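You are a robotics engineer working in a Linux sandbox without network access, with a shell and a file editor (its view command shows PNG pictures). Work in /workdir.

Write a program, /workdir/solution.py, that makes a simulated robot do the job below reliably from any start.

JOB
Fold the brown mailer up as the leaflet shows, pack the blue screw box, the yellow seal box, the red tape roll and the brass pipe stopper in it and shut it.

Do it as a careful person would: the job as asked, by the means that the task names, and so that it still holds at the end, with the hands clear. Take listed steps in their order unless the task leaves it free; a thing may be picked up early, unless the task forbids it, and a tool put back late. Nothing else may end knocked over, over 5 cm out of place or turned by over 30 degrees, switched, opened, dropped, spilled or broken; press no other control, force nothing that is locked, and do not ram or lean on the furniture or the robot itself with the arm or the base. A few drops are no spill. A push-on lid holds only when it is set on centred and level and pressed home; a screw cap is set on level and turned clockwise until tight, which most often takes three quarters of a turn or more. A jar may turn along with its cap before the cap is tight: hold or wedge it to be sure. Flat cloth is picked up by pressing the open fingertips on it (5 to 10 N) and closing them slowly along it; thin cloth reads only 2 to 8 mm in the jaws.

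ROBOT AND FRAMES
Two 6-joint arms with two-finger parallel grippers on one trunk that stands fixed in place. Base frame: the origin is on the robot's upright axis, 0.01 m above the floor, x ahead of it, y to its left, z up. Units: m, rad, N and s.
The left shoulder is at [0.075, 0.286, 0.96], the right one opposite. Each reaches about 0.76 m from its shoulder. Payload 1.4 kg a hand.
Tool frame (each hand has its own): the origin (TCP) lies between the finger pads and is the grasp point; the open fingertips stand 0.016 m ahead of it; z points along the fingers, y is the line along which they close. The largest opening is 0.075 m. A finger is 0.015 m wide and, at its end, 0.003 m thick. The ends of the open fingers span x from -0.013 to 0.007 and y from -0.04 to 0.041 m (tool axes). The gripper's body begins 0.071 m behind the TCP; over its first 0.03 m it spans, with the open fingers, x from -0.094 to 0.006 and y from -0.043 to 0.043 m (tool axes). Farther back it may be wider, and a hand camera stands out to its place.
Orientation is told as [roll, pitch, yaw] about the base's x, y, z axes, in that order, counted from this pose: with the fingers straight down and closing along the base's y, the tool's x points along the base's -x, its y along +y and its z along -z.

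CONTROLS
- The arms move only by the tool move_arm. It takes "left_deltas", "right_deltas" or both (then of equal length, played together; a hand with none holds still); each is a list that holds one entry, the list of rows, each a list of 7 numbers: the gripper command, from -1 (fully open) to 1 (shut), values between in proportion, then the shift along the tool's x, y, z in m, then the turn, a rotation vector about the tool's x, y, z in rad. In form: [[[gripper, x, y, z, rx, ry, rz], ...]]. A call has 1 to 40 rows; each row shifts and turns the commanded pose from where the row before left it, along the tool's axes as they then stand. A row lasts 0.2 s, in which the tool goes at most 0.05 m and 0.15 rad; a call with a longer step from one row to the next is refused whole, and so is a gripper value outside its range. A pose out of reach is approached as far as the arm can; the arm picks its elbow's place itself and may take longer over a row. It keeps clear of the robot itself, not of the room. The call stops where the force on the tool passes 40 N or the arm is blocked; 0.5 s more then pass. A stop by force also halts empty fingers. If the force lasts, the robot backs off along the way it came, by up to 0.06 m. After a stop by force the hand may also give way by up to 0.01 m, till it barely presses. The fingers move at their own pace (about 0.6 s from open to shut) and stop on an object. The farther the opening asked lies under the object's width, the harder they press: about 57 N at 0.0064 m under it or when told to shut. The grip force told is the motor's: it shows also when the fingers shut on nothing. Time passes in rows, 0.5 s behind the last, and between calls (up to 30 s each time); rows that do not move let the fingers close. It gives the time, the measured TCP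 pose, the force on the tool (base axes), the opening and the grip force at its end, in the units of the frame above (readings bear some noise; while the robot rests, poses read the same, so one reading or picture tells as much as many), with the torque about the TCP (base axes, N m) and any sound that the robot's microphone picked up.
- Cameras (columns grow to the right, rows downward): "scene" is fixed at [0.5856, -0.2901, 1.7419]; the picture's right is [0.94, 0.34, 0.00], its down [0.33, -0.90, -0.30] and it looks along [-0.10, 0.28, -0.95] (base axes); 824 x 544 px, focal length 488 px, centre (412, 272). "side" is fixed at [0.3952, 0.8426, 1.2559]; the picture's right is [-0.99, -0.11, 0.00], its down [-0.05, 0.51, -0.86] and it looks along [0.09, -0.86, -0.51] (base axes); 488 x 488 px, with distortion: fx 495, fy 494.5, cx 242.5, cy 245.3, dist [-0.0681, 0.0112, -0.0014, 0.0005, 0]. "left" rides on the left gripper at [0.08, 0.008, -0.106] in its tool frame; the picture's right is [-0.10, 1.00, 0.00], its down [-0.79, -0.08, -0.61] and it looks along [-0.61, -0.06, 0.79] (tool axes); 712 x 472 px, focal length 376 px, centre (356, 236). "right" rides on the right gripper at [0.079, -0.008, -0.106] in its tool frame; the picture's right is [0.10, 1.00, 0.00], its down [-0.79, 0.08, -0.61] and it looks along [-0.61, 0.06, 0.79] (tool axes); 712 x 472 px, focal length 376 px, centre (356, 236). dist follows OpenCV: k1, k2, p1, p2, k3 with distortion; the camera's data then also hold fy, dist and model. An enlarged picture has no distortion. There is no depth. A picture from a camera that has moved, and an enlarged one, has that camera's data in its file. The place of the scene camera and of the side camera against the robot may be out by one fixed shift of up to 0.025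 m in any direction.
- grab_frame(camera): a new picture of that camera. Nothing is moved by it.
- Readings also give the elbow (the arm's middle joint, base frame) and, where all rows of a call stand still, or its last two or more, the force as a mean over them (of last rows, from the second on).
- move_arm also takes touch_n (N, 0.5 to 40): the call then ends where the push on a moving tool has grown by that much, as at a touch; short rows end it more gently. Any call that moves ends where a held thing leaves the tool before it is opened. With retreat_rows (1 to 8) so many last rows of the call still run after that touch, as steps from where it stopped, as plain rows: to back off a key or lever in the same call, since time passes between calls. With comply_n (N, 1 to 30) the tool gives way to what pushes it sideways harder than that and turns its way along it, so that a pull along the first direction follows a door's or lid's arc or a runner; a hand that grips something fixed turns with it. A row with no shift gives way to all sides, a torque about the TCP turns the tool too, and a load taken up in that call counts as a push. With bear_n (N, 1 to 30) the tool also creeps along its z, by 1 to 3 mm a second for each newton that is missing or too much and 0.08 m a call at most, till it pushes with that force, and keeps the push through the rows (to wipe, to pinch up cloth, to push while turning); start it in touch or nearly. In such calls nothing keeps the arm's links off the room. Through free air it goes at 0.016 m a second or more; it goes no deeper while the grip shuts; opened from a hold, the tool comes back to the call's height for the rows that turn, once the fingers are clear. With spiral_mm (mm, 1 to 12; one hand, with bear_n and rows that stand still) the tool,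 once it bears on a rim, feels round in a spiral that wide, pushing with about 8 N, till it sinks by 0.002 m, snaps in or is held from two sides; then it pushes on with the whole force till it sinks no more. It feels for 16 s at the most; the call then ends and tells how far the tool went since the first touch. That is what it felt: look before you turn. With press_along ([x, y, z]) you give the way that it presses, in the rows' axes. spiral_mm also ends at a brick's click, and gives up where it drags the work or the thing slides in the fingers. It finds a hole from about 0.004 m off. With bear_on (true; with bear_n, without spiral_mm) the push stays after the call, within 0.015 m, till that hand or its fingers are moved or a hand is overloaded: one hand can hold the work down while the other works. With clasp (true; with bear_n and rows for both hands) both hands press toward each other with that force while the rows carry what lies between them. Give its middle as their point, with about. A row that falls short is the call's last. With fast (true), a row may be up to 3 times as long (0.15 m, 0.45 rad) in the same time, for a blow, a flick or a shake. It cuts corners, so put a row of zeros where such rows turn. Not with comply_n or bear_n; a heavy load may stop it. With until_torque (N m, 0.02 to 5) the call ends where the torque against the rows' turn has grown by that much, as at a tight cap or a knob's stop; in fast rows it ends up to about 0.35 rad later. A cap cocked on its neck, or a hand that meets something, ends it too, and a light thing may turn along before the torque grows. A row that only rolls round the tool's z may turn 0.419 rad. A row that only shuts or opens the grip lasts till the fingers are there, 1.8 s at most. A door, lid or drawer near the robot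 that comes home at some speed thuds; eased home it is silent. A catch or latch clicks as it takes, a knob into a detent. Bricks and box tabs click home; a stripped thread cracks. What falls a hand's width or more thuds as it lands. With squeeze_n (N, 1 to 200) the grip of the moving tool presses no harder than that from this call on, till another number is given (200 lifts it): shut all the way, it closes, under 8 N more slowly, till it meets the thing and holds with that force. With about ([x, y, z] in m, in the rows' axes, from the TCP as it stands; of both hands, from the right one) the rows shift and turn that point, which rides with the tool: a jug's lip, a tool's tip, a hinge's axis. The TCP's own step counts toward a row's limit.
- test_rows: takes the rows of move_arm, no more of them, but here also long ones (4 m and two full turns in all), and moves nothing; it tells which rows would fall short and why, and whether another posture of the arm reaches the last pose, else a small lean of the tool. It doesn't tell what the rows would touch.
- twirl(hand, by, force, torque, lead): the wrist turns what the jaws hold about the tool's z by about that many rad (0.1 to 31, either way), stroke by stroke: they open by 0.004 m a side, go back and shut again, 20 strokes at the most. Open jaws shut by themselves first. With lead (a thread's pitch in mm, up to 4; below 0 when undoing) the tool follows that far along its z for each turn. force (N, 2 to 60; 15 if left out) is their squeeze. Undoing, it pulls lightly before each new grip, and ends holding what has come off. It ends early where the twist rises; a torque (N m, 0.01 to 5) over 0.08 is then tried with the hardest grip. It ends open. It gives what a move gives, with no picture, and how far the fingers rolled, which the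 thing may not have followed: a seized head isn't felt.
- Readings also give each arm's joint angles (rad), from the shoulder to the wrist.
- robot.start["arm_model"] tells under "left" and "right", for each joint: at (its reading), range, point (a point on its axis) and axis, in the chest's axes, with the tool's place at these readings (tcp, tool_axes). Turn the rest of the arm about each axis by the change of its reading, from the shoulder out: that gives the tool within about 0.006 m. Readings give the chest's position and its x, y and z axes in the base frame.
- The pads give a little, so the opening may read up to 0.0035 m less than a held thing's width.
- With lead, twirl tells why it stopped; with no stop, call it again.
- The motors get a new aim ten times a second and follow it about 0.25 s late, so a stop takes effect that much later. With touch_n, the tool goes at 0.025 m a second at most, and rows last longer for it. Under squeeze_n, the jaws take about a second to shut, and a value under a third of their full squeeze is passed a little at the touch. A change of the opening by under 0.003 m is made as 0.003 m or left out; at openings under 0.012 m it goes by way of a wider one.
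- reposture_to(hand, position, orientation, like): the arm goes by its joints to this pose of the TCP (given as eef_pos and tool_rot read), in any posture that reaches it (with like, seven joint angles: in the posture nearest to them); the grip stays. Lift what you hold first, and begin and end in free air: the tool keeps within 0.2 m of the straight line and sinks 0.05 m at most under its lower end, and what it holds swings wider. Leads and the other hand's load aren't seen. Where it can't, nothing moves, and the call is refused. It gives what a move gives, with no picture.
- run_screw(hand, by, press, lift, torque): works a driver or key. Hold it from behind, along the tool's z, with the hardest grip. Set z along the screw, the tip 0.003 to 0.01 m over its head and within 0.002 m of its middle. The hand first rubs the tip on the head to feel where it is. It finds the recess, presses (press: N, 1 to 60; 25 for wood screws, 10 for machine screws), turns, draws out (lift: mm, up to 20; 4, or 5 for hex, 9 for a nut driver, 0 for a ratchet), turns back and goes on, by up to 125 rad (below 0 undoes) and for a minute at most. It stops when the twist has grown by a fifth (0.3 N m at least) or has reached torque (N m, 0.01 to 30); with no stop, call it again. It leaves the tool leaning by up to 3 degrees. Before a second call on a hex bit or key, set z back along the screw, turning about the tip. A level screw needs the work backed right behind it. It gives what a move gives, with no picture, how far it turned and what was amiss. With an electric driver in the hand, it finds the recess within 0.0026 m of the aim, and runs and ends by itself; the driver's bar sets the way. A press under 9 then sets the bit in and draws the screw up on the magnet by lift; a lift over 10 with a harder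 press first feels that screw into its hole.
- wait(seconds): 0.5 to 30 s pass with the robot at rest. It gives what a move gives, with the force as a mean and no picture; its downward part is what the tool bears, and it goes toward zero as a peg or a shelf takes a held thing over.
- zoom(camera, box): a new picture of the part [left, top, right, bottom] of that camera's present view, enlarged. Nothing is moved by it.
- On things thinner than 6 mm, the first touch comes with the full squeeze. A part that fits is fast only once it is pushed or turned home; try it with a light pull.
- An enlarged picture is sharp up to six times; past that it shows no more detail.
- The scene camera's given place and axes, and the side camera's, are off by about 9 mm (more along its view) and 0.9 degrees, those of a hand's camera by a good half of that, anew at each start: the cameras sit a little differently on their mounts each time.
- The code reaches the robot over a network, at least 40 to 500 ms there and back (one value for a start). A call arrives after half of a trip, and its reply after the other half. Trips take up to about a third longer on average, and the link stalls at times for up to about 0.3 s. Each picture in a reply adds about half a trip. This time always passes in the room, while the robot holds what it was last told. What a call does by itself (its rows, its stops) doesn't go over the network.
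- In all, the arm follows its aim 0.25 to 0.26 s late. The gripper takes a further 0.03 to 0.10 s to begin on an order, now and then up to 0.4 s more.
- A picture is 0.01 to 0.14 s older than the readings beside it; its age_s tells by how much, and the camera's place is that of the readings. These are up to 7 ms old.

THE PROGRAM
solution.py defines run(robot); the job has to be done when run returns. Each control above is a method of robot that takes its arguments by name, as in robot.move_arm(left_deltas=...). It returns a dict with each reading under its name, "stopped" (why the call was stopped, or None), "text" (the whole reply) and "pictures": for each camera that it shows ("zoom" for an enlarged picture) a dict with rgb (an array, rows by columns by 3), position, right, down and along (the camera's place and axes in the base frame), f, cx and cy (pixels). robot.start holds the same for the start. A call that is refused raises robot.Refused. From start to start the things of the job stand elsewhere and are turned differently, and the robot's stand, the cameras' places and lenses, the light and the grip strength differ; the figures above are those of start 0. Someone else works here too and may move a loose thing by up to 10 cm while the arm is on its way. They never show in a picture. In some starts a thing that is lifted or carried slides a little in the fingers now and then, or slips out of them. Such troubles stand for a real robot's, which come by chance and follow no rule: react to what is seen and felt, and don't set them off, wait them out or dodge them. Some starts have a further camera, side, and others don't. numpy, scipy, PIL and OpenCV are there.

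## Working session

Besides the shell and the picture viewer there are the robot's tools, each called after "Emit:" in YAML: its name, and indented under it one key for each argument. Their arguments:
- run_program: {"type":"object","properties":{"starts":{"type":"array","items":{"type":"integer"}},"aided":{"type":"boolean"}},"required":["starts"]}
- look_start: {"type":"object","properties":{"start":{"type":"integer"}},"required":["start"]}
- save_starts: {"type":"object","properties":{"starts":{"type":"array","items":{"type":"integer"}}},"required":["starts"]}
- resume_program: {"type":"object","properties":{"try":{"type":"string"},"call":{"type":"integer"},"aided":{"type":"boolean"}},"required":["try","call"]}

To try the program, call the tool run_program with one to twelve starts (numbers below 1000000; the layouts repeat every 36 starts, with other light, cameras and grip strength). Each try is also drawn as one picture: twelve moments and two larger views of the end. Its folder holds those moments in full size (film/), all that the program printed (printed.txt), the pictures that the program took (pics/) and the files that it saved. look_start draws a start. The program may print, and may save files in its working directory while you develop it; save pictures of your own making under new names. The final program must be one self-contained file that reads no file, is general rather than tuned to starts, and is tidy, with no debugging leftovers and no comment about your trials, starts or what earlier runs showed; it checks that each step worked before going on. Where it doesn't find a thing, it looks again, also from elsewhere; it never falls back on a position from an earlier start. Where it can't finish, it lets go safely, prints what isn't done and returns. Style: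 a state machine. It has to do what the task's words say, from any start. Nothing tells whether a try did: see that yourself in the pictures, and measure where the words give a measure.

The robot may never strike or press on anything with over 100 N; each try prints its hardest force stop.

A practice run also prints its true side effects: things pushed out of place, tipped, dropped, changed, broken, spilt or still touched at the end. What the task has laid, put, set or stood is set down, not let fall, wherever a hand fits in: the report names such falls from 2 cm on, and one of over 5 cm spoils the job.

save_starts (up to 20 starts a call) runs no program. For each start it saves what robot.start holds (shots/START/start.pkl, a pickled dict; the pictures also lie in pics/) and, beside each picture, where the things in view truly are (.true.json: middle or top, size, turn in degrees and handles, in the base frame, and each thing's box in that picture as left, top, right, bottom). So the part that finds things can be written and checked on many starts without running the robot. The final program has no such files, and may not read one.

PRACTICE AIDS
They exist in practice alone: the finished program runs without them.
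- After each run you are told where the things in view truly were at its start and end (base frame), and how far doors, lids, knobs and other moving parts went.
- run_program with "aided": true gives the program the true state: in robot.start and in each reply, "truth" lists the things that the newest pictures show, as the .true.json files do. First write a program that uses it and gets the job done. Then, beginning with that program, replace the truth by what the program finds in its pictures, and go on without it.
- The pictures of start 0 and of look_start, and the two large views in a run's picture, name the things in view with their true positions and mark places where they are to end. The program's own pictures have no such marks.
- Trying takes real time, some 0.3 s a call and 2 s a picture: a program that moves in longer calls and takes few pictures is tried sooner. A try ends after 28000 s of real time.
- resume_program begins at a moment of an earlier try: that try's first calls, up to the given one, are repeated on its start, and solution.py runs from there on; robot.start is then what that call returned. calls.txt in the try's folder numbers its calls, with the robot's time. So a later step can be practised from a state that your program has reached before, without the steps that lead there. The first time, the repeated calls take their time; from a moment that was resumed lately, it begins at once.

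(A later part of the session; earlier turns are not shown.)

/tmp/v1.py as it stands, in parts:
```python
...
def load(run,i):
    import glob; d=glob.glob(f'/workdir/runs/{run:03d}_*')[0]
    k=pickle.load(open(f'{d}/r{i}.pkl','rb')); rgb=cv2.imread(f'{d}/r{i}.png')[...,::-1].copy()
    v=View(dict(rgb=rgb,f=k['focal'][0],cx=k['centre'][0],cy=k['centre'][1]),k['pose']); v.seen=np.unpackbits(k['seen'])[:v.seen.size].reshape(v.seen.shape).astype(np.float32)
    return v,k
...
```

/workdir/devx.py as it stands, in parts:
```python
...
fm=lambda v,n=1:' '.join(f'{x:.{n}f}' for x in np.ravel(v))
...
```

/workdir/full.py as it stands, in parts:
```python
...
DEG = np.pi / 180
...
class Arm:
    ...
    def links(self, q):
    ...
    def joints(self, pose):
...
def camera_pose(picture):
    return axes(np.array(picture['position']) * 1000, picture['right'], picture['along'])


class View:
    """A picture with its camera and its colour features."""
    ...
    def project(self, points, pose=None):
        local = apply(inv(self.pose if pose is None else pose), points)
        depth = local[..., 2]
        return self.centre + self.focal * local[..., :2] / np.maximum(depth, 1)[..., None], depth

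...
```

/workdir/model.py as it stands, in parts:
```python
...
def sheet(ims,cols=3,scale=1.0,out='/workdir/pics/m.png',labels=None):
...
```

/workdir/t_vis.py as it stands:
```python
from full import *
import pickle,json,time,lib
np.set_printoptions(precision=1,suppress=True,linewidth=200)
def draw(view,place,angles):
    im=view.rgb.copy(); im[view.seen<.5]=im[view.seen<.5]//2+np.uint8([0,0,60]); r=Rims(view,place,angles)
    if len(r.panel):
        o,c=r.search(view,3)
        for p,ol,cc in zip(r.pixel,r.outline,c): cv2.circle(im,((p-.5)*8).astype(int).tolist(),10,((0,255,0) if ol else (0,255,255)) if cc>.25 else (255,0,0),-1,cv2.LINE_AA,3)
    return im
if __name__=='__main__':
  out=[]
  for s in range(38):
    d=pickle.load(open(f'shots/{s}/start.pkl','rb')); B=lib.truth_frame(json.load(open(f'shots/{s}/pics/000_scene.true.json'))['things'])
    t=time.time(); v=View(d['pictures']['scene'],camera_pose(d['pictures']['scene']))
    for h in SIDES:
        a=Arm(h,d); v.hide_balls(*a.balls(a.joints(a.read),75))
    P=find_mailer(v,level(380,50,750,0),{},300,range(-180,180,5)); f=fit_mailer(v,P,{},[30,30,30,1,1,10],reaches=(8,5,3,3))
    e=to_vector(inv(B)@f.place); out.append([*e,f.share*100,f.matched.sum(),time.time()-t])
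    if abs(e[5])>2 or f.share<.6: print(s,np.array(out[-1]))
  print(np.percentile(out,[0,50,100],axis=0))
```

Emit:
run_program:
  starts: [2,7,12,21]
  aided: true

```text
start 2: the program ran to its end; ended at 70 s after 32 calls; force stops 0; side effects: none; picture: runs/066_start2/film.png
truly, at the start (base frame, m): brown mailer middle [0.42, 0.111, 0.757], turned -30.0 degrees; blue screw box middle [0.725, -0.186, 0.768], turned 20.0 degrees; brown mailer inside top [0.422, 0.115, 0.759], turned -30.0 degrees; yellow seal box middle [0.65, -0.148, 0.768], turned 20.0 degrees; red tape roll middle [0.681, -0.266, 0.768], turned 16.0 degrees; brass pipe stopper middle [0.755, -0.254, 0.77], turned 16.0 degrees; brown mailer left front ear middle [0.277, 0.092, 0.757], turned to -0.0 degrees (shut 90.0, open 0.0); brown mailer front wall middle [0.376, 0.034, 0.757], turned to 0.0 degrees (shut 90.0, open 0.0); brown mailer left outer wall middle [0.311, 0.174, 0.757], turned to -0.0 degrees (shut 90.0, open 0.0); brown mailer left wall top middle [0.28, 0.191, 0.757], turned to 0.0 degrees (shut 90.0, open 0.0); brown mailer left inner wall middle [0.249, 0.209, 0.757], turned to 0.0 degrees (shut 90.0, open 0.0); brown mailer left back ear middle [0.364, 0.244, 0.757], turned to 0.0 degrees (shut 90.0, open 0.0); brown mailer right front ear middle [0.477, -0.022, 0.757], turned to -0.0 degrees (shut 90.0, open 0.0); brown mailer back wall middle [0.465, 0.189, 0.757], turned to -0.0 degrees (shut 90.0, open 0.0); brown mailer right outer wall middle [0.53, 0.049, 0.757], turned to -0.0 degrees (shut 90.0, open 0.0); brown mailer right wall top middle [0.561, 0.031, 0.757], turned to 0.0 degrees (shut 90.0, open 0.0)
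truly, at the end (base frame, m): brown mailer middle [0.42, 0.111, 0.757], turned -30.0 degrees; blue screw box middle [0.725, -0.186, 0.768], turned 20.0 degrees; brown mailer inside top [0.422, 0.115, 0.759], turned -30.0 degrees; yellow seal box middle [0.65, -0.148, 0.768], turned 20.0 degrees; red tape roll middle [0.681, -0.266, 0.768], turned 16.0 degrees; brass pipe stopper middle [0.755, -0.254, 0.77], turned 16.0 degrees
truly, parts that move: brown mailer left front ear turns from 90 (shut) to 0 (open) degrees: -0 at the start, -0 to -0 on the way, -0 at the end; brown mailer front wall turns from 90 (shut) to 0 (open) degrees: 0 at the start, 0 to 0 on the way, 0 at the end; brown mailer left outer wall turns from 90 (shut) to 0 (open) degrees: -0 at the start, -0 to -0 on the way, -0 at the end; brown mailer left wall top turns from 90 (shut) to 0 (open) degrees: 0 at the start, 0 to 0 on the way, 0 at the end; brown mailer left inner wall turns from 90 (shut) to 0 (open) degrees: 0 at the start, 0 to 0 on the way, 0 at the end; brown mailer left back ear turns from 90 (shut) to 0 (open) degrees: 0 at the start, 0 to 0 on the way, 0 at the end; brown mailer right front ear turns from 90 (shut) to 0 (open) degrees: -0 at the start, -0 to -0 on the way, -0 at the end; brown mailer back wall turns from 90 (shut) to 0 (open) degrees: -0 at the start, -0 to -0 on the way, -0 at the end

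start 7: the program ran to its end; ended at 51 s after 20 calls; force stops 0; side effects: none; picture: runs/066_start7/film.png
truly, at the start (base frame, m): brown mailer middle [0.343, 0.153, 0.761], turned -78.0 degrees; blue screw box middle [0.62, -0.083, 0.772], turned 118.0 degrees; brown mailer inside top [0.347, 0.153, 0.763], turned -78.0 degrees; yellow seal box middle [0.593, -0.163, 0.772], turned 118.0 degrees; red tape roll middle [0.706, -0.115, 0.772], turned 114.0 degrees; brass pipe stopper middle [0.682, -0.044, 0.774], turned 114.0 degrees; brown mailer front wall middle [0.256, 0.134, 0.761], turned to 0.0 degrees (shut 90.0, open 0.0); brown mailer right front ear middle [0.281, 0.022, 0.761], turned to -0.0 degrees (shut 90.0, open 0.0); brown mailer back wall middle [0.43, 0.171, 0.761], turned to -0.0 degrees (shut 90.0, open 0.0); brown mailer right outer wall middle [0.369, 0.029, 0.761], turned to -0.0 degrees (shut 90.0, open 0.0); brown mailer right inner wall middle [0.383, -0.04, 0.761], turned to 0.0 degrees (shut 90.0, open 0.0); brown mailer left front ear middle [0.233, 0.247, 0.761], turned to -0.0 degrees (shut 90.0, open 0.0); brown mailer left outer wall middle [0.317, 0.276, 0.761], turned to -0.0 degrees (shut 90.0, open 0.0); brown mailer right wall top middle [0.376, -0.006, 0.761], turned to 0.0 degrees (shut 90.0, open 0.0); brown mailer right back ear middle [0.452, 0.058, 0.761], turned to 0.0 degrees (shut 90.0, open 0.0); brown mailer left wall top middle [0.309, 0.311, 0.761], turned to 0.0 degrees (shut 90.0, open 0.0)
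truly, at the end (base frame, m): brown mailer middle [0.343, 0.153, 0.761], turned -78.0 degrees; blue screw box middle [0.62, -0.083, 0.772], turned 118.0 degrees; brown mailer inside top [0.347, 0.153, 0.763], turned -78.0 degrees; yellow seal box middle [0.593, -0.163, 0.772], turned 118.0 degrees; red tape roll middle [0.706, -0.115, 0.772], turned 114.0 degrees; brass pipe stopper middle [0.682, -0.044, 0.774], turned 114.0 degrees; brown mailer left inner wall middle [0.302, 0.346, 0.761], turned to 0.0 degrees (shut 90.0, open 0.0); brown mailer left wall top middle [0.309, 0.311, 0.761], turned to 0.0 degrees (shut 90.0, open 0.0); brown mailer left outer wall middle [0.317, 0.276, 0.761], turned to -0.0 degrees (shut 90.0, open 0.0); brown mailer left front ear middle [0.233, 0.247, 0.761], turned to -0.0 degrees (shut 90.0, open 0.0); brown mailer left back ear middle [0.405, 0.283, 0.761], turned to 0.0 degrees (shut 90.0, open 0.0)
truly, parts that move: brown mailer front wall turns from 90 (shut) to 0 (open) degrees: 0 at the start, 0 to 0 on the way, 0 at the end; brown mailer right front ear turns from 90 (shut) to 0 (open) degrees: -0 at the start, -0 to -0 on the way, -0 at the end; brown mailer back wall turns from 90 (shut) to 0 (open) degrees: -0 at the start, -0 to -0 on the way, -0 at the end; brown mailer right outer wall turns from 90 (shut) to 0 (open) degrees: -0 at the start, -0 to -0 on the way, -0 at the end; brown mailer right inner wall turns from 90 (shut) to 0 (open) degrees: 0 at the start, 0 to 0 on the way, 0 at the end; brown mailer left front ear turns from 90 (shut) to 0 (open) degrees: -0 at the start, -0 to -0 on the way, -0 at the end; brown mailer left outer wall turns from 90 (shut) to 0 (open) degrees: -0 at the start, -0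 to -0 on the way, -0 at the end; brown mailer right wall top turns from 90 (shut) to 0 (open) degrees: 0 at the start, 0 to 0 on the way, 0 at the end

start 12: the program ran to its end; ended at 344 s after 129 calls; force stops 0; side effects: none; picture: runs/066_start12/film.png
truly, at the start (base frame, m): brown mailer middle [0.326, 0.052, 0.759], turned -19.0 degrees; blue screw box middle [0.638, -0.144, 0.769], turned 78.0 degrees; brown mailer inside top [0.327, 0.056, 0.76], turned -19.0 degrees; yellow seal box middle [0.566, -0.188, 0.769], turned 78.0 degrees; red tape roll middle [0.683, -0.223, 0.769], turned 74.0 degrees; brass pipe stopper middle [0.711, -0.154, 0.771], turned 74.0 degrees; brown mailer left outer wall middle [0.206, 0.093, 0.759], turned to -0.0 degrees (shut 90.0, open 0.0); brown mailer left wall top middle [0.172, 0.105, 0.759], turned to 0.0 degrees (shut 90.0, open 0.0); brown mailer left front ear middle [0.188, 0.006, 0.759], turned to -0.0 degrees (shut 90.0, open 0.0); brown mailer left back ear middle [0.245, 0.172, 0.759], turned to 0.0 degrees (shut 90.0, open 0.0); brown mailer front wall middle [0.297, -0.032, 0.759], turned to 0.0 degrees (shut 90.0, open 0.0); brown mailer back wall middle [0.354, 0.137, 0.759], turned to -0.0 degrees (shut 90.0, open 0.0); brown mailer left inner wall middle [0.139, 0.116, 0.759], turned to 0.0 degrees (shut 90.0, open 0.0); brown mailer right front ear middle [0.406, -0.068, 0.759], turned to -0.0 degrees (shut 90.0, open 0.0); brown mailer left lid wing middle [0.282, 0.254, 0.759], turned to 0.0 degrees (shut 90.0, open 0.0); brown mailer right outer wall middle [0.445, 0.012, 0.759], turned to -0.0 degrees (shut 90.0, open 0.0)
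truly, at the end (base frame, m): brown mailer middle [0.378, 0.118, 0.759], turned -44.0 degrees; blue screw box middle [0.639, -0.146, 0.769], turned 79.0 degrees; brown mailer inside top [0.381, 0.121, 0.76], turned -44.0 degrees; yellow seal box middle [0.568, -0.191, 0.769], turned 79.0 degrees; red tape roll middle [0.685, -0.225, 0.769], turned 75.0 degrees; brass pipe stopper middle [0.712, -0.156, 0.771], turned 75.0 degrees; brown mailer front wall middle [0.318, 0.056, 0.771], turned to 22.7 degrees (shut 90.0, open 0.0); brown mailer right front ear middle [0.401, -0.023, 0.771], turned to 0.0 degrees (shut 90.0, open 0.0); brown mailer right outer wall middle [0.469, 0.031, 0.759], turned to -0.0 degrees (shut 90.0, open 0.0); brown mailer left front ear middle [0.236, 0.136, 0.771], turned to 0.0 degrees (shut 90.0, open 0.0); brown mailer right wall top middle [0.494, 0.006, 0.759], turned to 0.0 degrees (shut 90.0, open 0.0); brown mailer back wall middle [0.44, 0.182, 0.759], turned to -0.0 degrees (shut 90.0, open 0.0); brown mailer left outer wall middle [0.287, 0.205, 0.759], turned to -0.0 degrees (shut 90.0, open 0.0); brown mailer right back ear middle [0.502, 0.12, 0.784], turned to 93.9 degrees (shut 90.0, open 0.0); brown mailer right inner wall middle [0.52, -0.019, 0.759], turned to 0.0 degrees (shut 90.0, open 0.0); brown mailer left wall top middle [0.261, 0.23, 0.759], turned to 0.0 degrees (shut 90.0, open 0.0)
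truly, parts that move: brown mailer left outer wall turns from 90 (shut) to 0 (open) degrees: -0 at the start, -0 to -0 on the way, -0 at the end; brown mailer left wall top turns from 90 (shut) to 0 (open) degrees: 0 at the start, 0 to 0 on the way, 0 at the end; brown mailer left front ear turns from 90 (shut) to 0 (open) degrees: -0 at the start, -0 to -0 on the way, 0 at the end; brown mailer left back ear turns from 90 (shut) to 0 (open) degrees: 0 at the start, 0 to 0.1 on the way, 0.1 at the end; brown mailer front wall turns from 90 (shut) to 0 (open) degrees: 0 at the start, 0 to 50 on the way, 22.7 at the end; brown mailer back wall turns from 90 (shut) to 0 (open) degrees: -0 at the start, -0 to 0.2 on the way, -0 at the end; brown mailer left inner wall turns from 90 (shut) to 0 (open) degrees: 0 at the start, 0 to 0 on the way, 0 at the end; brown mailer right front ear turns from 90 (shut) to 0 (open) degrees: -0 at the start, -0 to -0 on the way, 0 at the end

start 21: the program ran to its end; ended at 227 s after 89 calls; force stops 0; side effects: none; picture: runs/066_start21/film.png
truly, at the start (base frame, m): brown mailer middle [0.388, 0.072, 0.753], turned -29.0 degrees; blue screw box middle [0.659, -0.21, 0.763], turned -169.0 degrees; brown mailer inside top [0.39, 0.076, 0.754], turned -29.0 degrees; yellow seal box middle [0.727, -0.259, 0.763], turned -169.0 degrees; red tape roll middle [0.714, -0.138, 0.763], turned -173.0 degrees; brass pipe stopper middle [0.64, -0.139, 0.765], turned -173.0 degrees; brown mailer left front ear middle [0.245, 0.053, 0.753], turned to -0.0 degrees (shut 90.0, open 0.0); brown mailer left outer wall middle [0.279, 0.134, 0.753], turned to -0.0 degrees (shut 90.0, open 0.0); brown mailer left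 wall top middle [0.248, 0.152, 0.753], turned to 0.0 degrees (shut 90.0, open 0.0); brown mailer left inner wall middle [0.217, 0.169, 0.753], turned to 0.0 degrees (shut 90.0, open 0.0); brown mailer front wall middle [0.345, -0.005, 0.753], turned to 0.0 degrees (shut 90.0, open 0.0); brown mailer left back ear middle [0.331, 0.205, 0.753], turned to 0.0 degrees (shut 90.0, open 0.0); brown mailer right front ear middle [0.446, -0.06, 0.753], turned to -0.0 degrees (shut 90.0, open 0.0); brown mailer back wall middle [0.432, 0.15, 0.753], turned to -0.0 degrees (shut 90.0, open 0.0); brown mailer left lid wing middle [0.383, 0.278, 0.753], turned to 0.0 degrees (shut 90.0, open 0.0); brown mailer right outer wall middle [0.498, 0.01, 0.753], turned to -0.0 degrees (shut 90.0, open 0.0)
truly, at the end (base frame, m): brown mailer middle [0.395, 0.075, 0.753], turned -45.0 degrees; blue screw box middle [0.659, -0.21, 0.763], turned -169.0 degrees; brown mailer inside top [0.397, 0.077, 0.754], turned -45.0 degrees; yellow seal box middle [0.727, -0.259, 0.763], turned -169.0 degrees; red tape roll middle [0.714, -0.138, 0.763], turned -173.0 degrees; brass pipe stopper middle [0.64, -0.139, 0.765], turned -173.0 degrees; brown mailer right back ear middle [0.538, 0.056, 0.753], turned to 0.0 degrees (shut 90.0, open 0.0); brown mailer right outer wall middle [0.484, -0.014, 0.753], turned to 0.0 degrees (shut 90.0, open 0.0); brown mailer right lid wing middle [0.594, 0.125, 0.753], turned to 0.1 degrees (shut 90.0, open 0.0); brown mailer right wall top middle [0.509, -0.04, 0.753], turned to -0.0 degrees (shut 90.0, open 0.0); brown mailer back wall middle [0.457, 0.138, 0.753], turned to -0.0 degrees (shut 90.0, open 0.0); brown mailer right inner wall middle [0.534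, -0.064, 0.753], turned to -0.0 degrees (shut 90.0, open 0.0); brown mailer lid middle [0.519, 0.2, 0.753], turned to 0.0 degrees (shut 90.0, open 0.0); brown mailer right front ear middle [0.414, -0.069, 0.753], turned to 0.0 degrees (shut 90.0, open 0.0); brown mailer front wall middle [0.332, 0.012, 0.753], turned to 0.0 degrees (shut 90.0, open 0.0); brown mailer tuck flap middle [0.578, 0.259, 0.753], turned to 0.0 degrees (shut 90.0, open 0.0)
truly, parts that move: brown mailer left front ear turns from 90 (shut) to 0 (open) degrees: -0 at the start, -0 to -0 on the way, 0 at the end; brown mailer left outer wall turns from 90 (shut) to 0 (open) degrees: -0 at the start, -0 to -0 on the way, 0 at the end; brown mailer left wall top turns from 90 (shut) to 0 (open) degrees: 0 at the start, 0 to 0 on the way, -0 at the end; brown mailer left inner wall turns from 90 (shut) to 0 (open) degrees: 0 at the start, 0 to 0 on the way, -0 at the end; brown mailer front wall turns from 90 (shut) to 0 (open) degrees: 0 at the start, 0 to 0 on the way, 0 at the end; brown mailer left back ear turns from 90 (shut) to 0 (open) degrees: 0 at the start, 0 to 0.1 on the way, 0.1 at the end; brown mailer right front ear turns from 90 (shut) to 0 (open) degrees: -0 at the start, -0 to -0 on the way, 0 at the end; brown mailer back wall turns from 90 (shut) to 0 (open) degrees: -0 at the start, -0.1 to -0 on the way, -0 at the end
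```

```bash
cd /workdir; ./lg 130 4 | grep -v "^choose\|^slide"
```

```text
#### 066_start12
== 0 survey
V0 c4 0.92/510 d 12 -8 34 2 | 
V1 c32 0.94/508 d 3 -6 24 -0 | 
survey [6, 6] 0.0 323.2 57.3 759.8 0.0 0.0 -17.7 0.3 0.9 1.0 | 0.7 0.9 1.1 |
== 32 feel_tips left
[ 0.   0.  16.2]
== 36 feel_tips right
[ 0.   0.  16.8]
V2 c52 0.91/145 d -20 -23 -1 15 | 
at 360 89 759 -0 0 -32
V3 c63 0.95/148 d -12 -9 -1 10 | 
at 375 92 759 -0 0 -37
V4 c74 0.93/143 d -11 -8 -1 8 | 
at 377 93 759 -0 0 -39
V5 c85 0.97/147 d -10 -6 -1 7 | 
at 379 93 759 -0 0 -40
V6 c96 0.95/145 d -9 -6 -1 6 | 
at 379 93 759 -0 0 -41
== right back ear 96
V7 c99 0.69/163 d 2 0 0 0 | 
V8 c106 0.77/200 d -7 1 -0 -2 rbe=20/28 | rbe20
== front wall 106
V9 c108 0.97/163 d -0 -3 2 0 | rbe20
V10 c115 0.99/177 d -0 -0 0 0 fw=18/35 | fw19 rbe20
== 115 bend right back ear
turned 150 -25.0
V11 c123 0.89/205 d -14 1 -1 -0 rbe=96/24 | fw19 rbe94
== 123 bend front wall
turned 150 0.0
SETBACK the card is not between the fingers
S12 c129  fw23 rbe94 @1 19 -0 y-2 t0
#### 066_start2
== 0 survey
V0 c4 0.99/556 d 1 -6 39 0 | 
V1 c30 0.99/553 d 7 -4 32 2 | 
survey [8, 3] 0.1 420.0 97.4 757.1 0.0 0.0 -32.1 0.5 0.6 0.5 | 0.1 0.4 0.8 |
SETBACK the blank was moved, or the hands saw too little of it
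S2 c32   @5 5 -0 y2 t0
#### 066_start21
== 0 survey
V0 c4 0.98/557 d 3 -0 11 1 | 
V1 c40 0.98/554 d -1 0 6 -2 | 
survey [8, 8] 0.1 378.7 87.0 755.3 0.0 0.0 -27.4 0.5 0.4 0.5 | 0.7 1.1 0.9 |
== 40 feel_tips left
[ 0.   0.  16.7]
== 44 feel_tips right
[ 0.   0.  17.5]
V2 c63 0.96/151 d -7 -4 -1 9 | 
at 382 92 755 -0 0 -38
V3 c74 0.97/155 d -6 -2 -1 6 | 
at 384 93 754 -0 0 -41
V4 c85 0.94/150 d -4 -2 -1 4 | 
at 385 92 755 -0 0 -43
== right back ear 85
V5 c88 0.68/156 d 10 -0 2 -0 | 
  lee -0.01 room 57.2 q 34 76 28 75 91 -97
SETBACK the left arm cannot make this move
S6 c89   @9 -5 -3 y-2 t0
#### 066_start7
== 0 survey
V0 c4 0.93/546 d 3 6 34 1 | 
  c18 the right forearm leant on something, up to 29 N 
  c18 STOP stopped in row 7 (right hand): the arm was blocked; the commanded pose is now the measured one
SETBACK stopped in row 7 (right hand): the arm was blocked; the commanded pose is now the measured one
S1 c20   @10 14 -6 y-1 t0
```

```bash
cd /workdir && cat runs/066_start7/printed.txt | head; python3 - <<'E'
import pickle
from devx import *
st=pickle.load(open('runs/066_start7/st.pkl','rb'))
for n in (17,18):
    d=pickle.loads(st[n])
    for h,a in d['arms'].items():
        q=a.joints(a.read); print(n,h,fm(q/DEG,0),'|',*[fm(l[:3,3],0)+';' for l in a.links(q)[2:]], fm(a.offset/DEG))
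E
ls runs/066_start7/film | tail -3; python3 -c "
import cv2; im=cv2.imread('runs/066_start7/film.png'); print(im.shape); h=im.shape[0]; cv2.imwrite('pics/m.png',cv2.resize(im[int(h*.55):],None,fx=.7,fy=.7))"
```

```text
17 left -72 16 83 78 88 -3 | 89 387 1214; 168 625 1237; 169 630 1163; 169 630 1163; 163 596 995; -0.0 -1.5 0.2 3.6 2.6 -0.1
17 right -72 14 83 82 90 -3 | 86 -380 1216; 165 -617 1244; 166 -619 1170; 166 -619 1170; 151 -581 1003; 0.0 0.0 0.0 0.0 0.0 0.0
18 left -72 16 83 78 88 -3 | 89 387 1214; 168 626 1237; 169 630 1163; 169 630 1163; 163 596 995; -0.0 -1.5 0.2 3.6 2.6 -0.1
18 right -45 23 73 83 90 -2 | 147 -387 1203; 324 -563 1237; 325 -564 1163; 325 -564 1163; 295 -536 996; 0.0 0.0 0.0 0.0 0.0 0.0
09_41s.png
10_47s.png
11_51s.png
(1000, 1280, 3)
```

View /workdir/pics/m.png

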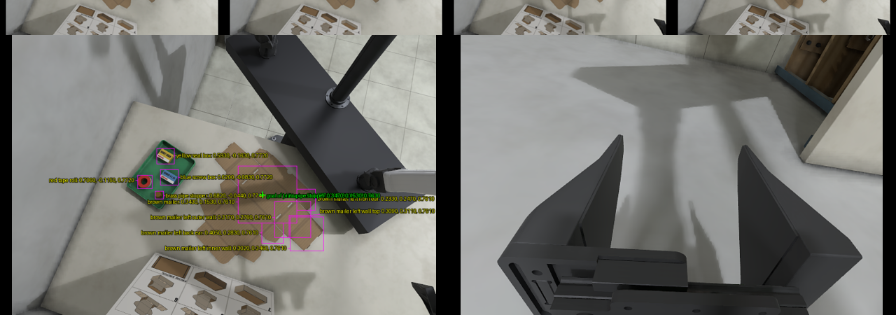

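```bash
cd /workdir && python3 - <<'E'
import pickle
from devx import *
d=pickle.load(open('shots/7/start.pkl','rb')); print(d['pictures'].keys())
ims=[]
for cam in ('scene','side'):
    if cam not in d['pictures']: continue
    p=d['pictures'][cam]; v=View(p,camera_pose(p)); print(cam,p['position'])
    im=np.ascontiguousarray(v.rgb[...,::-1])
    for z,col in ((-10,(0,0,255)),(760,(0,255,0)),(1237,(255,0,0))):
        for P in [(324,-563),(166,-619)]:
            cv2.circle(im,v.project(np.array([*P,z]))[0].astype(int).tolist(),4,col,-1)
    ims.append(im)
h=max(i.shape[0] for i in ims); cv2.imwrite('pics/m.png',np.hstack([np.pad(o,((0,h-o.shape[0]),(0,4),(0,0))) for o in ims]))
for s in range(36):
    d=pickle.load(open(f'shots/{s}/start.pkl','rb')); print(s,*[fm(np.array(d['pictures'][c]['position'])*100,0)+' |' for c in ('scene','side') if c in d['pictures']],end='  ')
E
```

```text
dict_keys(['scene', 'right', 'left', 'side'])
scene [0.6 0.2 1.7]
side [ 0.3 -0.3  2.1]
0 59 -29 174 | 40 84 126 |  1 90 11 163 | 18 -13 182 |  2 39 -1 180 | 41 86 121 |  3 34 37 174 | 31 -27 207 |  4 15 -27 215 | 23 99 130 |  5 -2 -8 219 | 15 91 122 |  6 9 -22 176 | 15 87 105 |  7 58 24 174 | 33 -28 205 |  8 74 43 170 | 26 -15 186 |  9 22 -37 210 | 27 86 118 |  10 27 -20 208 | 16 89 120 |  11 16 -28 211 | 9 88 121 |  12 49 -19 175 | 21 78 117 |  13 4 1 145 | 84 17 166 |  14 73 5 177 | 31 -25 210 |  15 36 -46 201 | 26 110 131 |  16 41 -6 176 | 7 83 121 |  17 46 -23 170 | 42 78 111 |  18 10 -18 178 | 25 87 124 |  19 61 42 169 | 54 -19 169 |  20 39 25 181 | 35 -32 214 |  21 64 13 175 | -54 25 211 |  22 1 -33 209 | 19 86 107 |  23 33 -33 177 | 38 93 124 |  24 28 56 216 | -38 69 120 |  25 31 -37 205 | 20 86 116 |  26 39 -23 174 | 86 3 206 |  27 57 -9 180 | 33 61 118 |  28 38 47 170 | 50 -16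 170 |  29 21 -13 211 | 45 81 124 |  30 44 -22 202 | 17 79 123 |  31 49 -9 185 | -36 4 127 |  32 28 -19 182 | 3 99 115 |  33 53 -0 176 | 11 53 146 |  34 83 29 166 | 26 -29 216 |  35 17 -13 180 | -49 104 110 |  
```

View /workdir/pics/m.png

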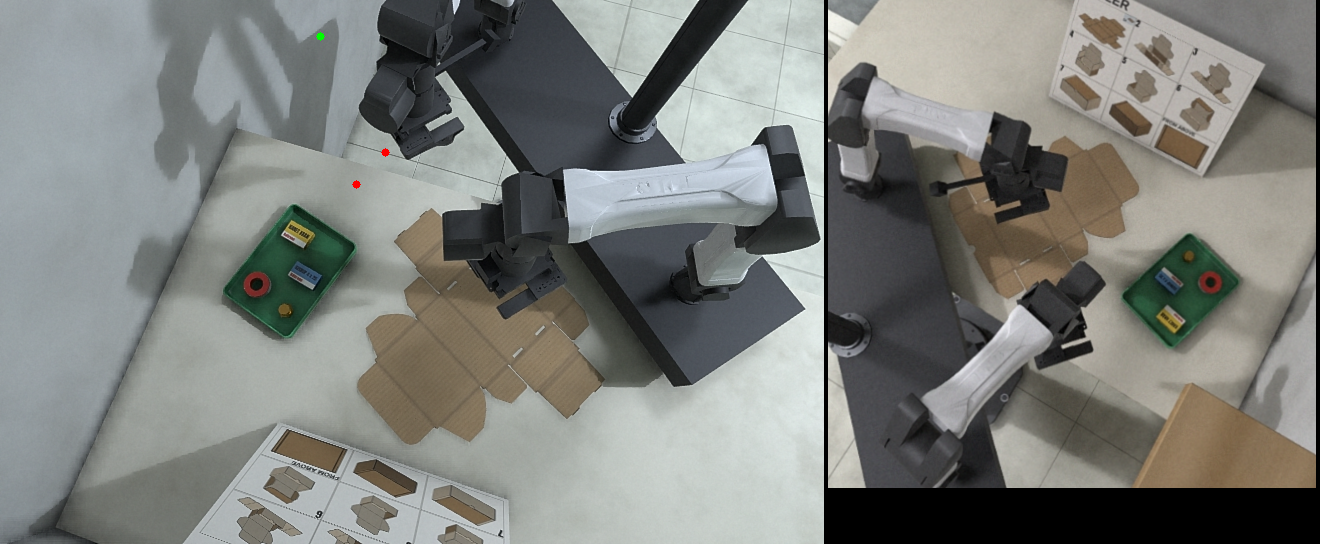

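```bash
cd /workdir && python3 - <<'E'
import pickle
from devx import *
from model import sheet
S=[(21,'side'),(24,'side'),(31,'side'),(35,'side'),(6,'side'),(22,'side'),(25,'scene'),(9,'scene')]
ims=[cv2.resize(pickle.load(open(f'shots/{s}/start.pkl','rb'))['pictures'][c]['rgb'],(400,300),interpolation=cv2.INTER_AREA) for s,c in S]
sheet(ims,4,.9,labels=[s for s,c in S])
E
```

```text
(no output)
```

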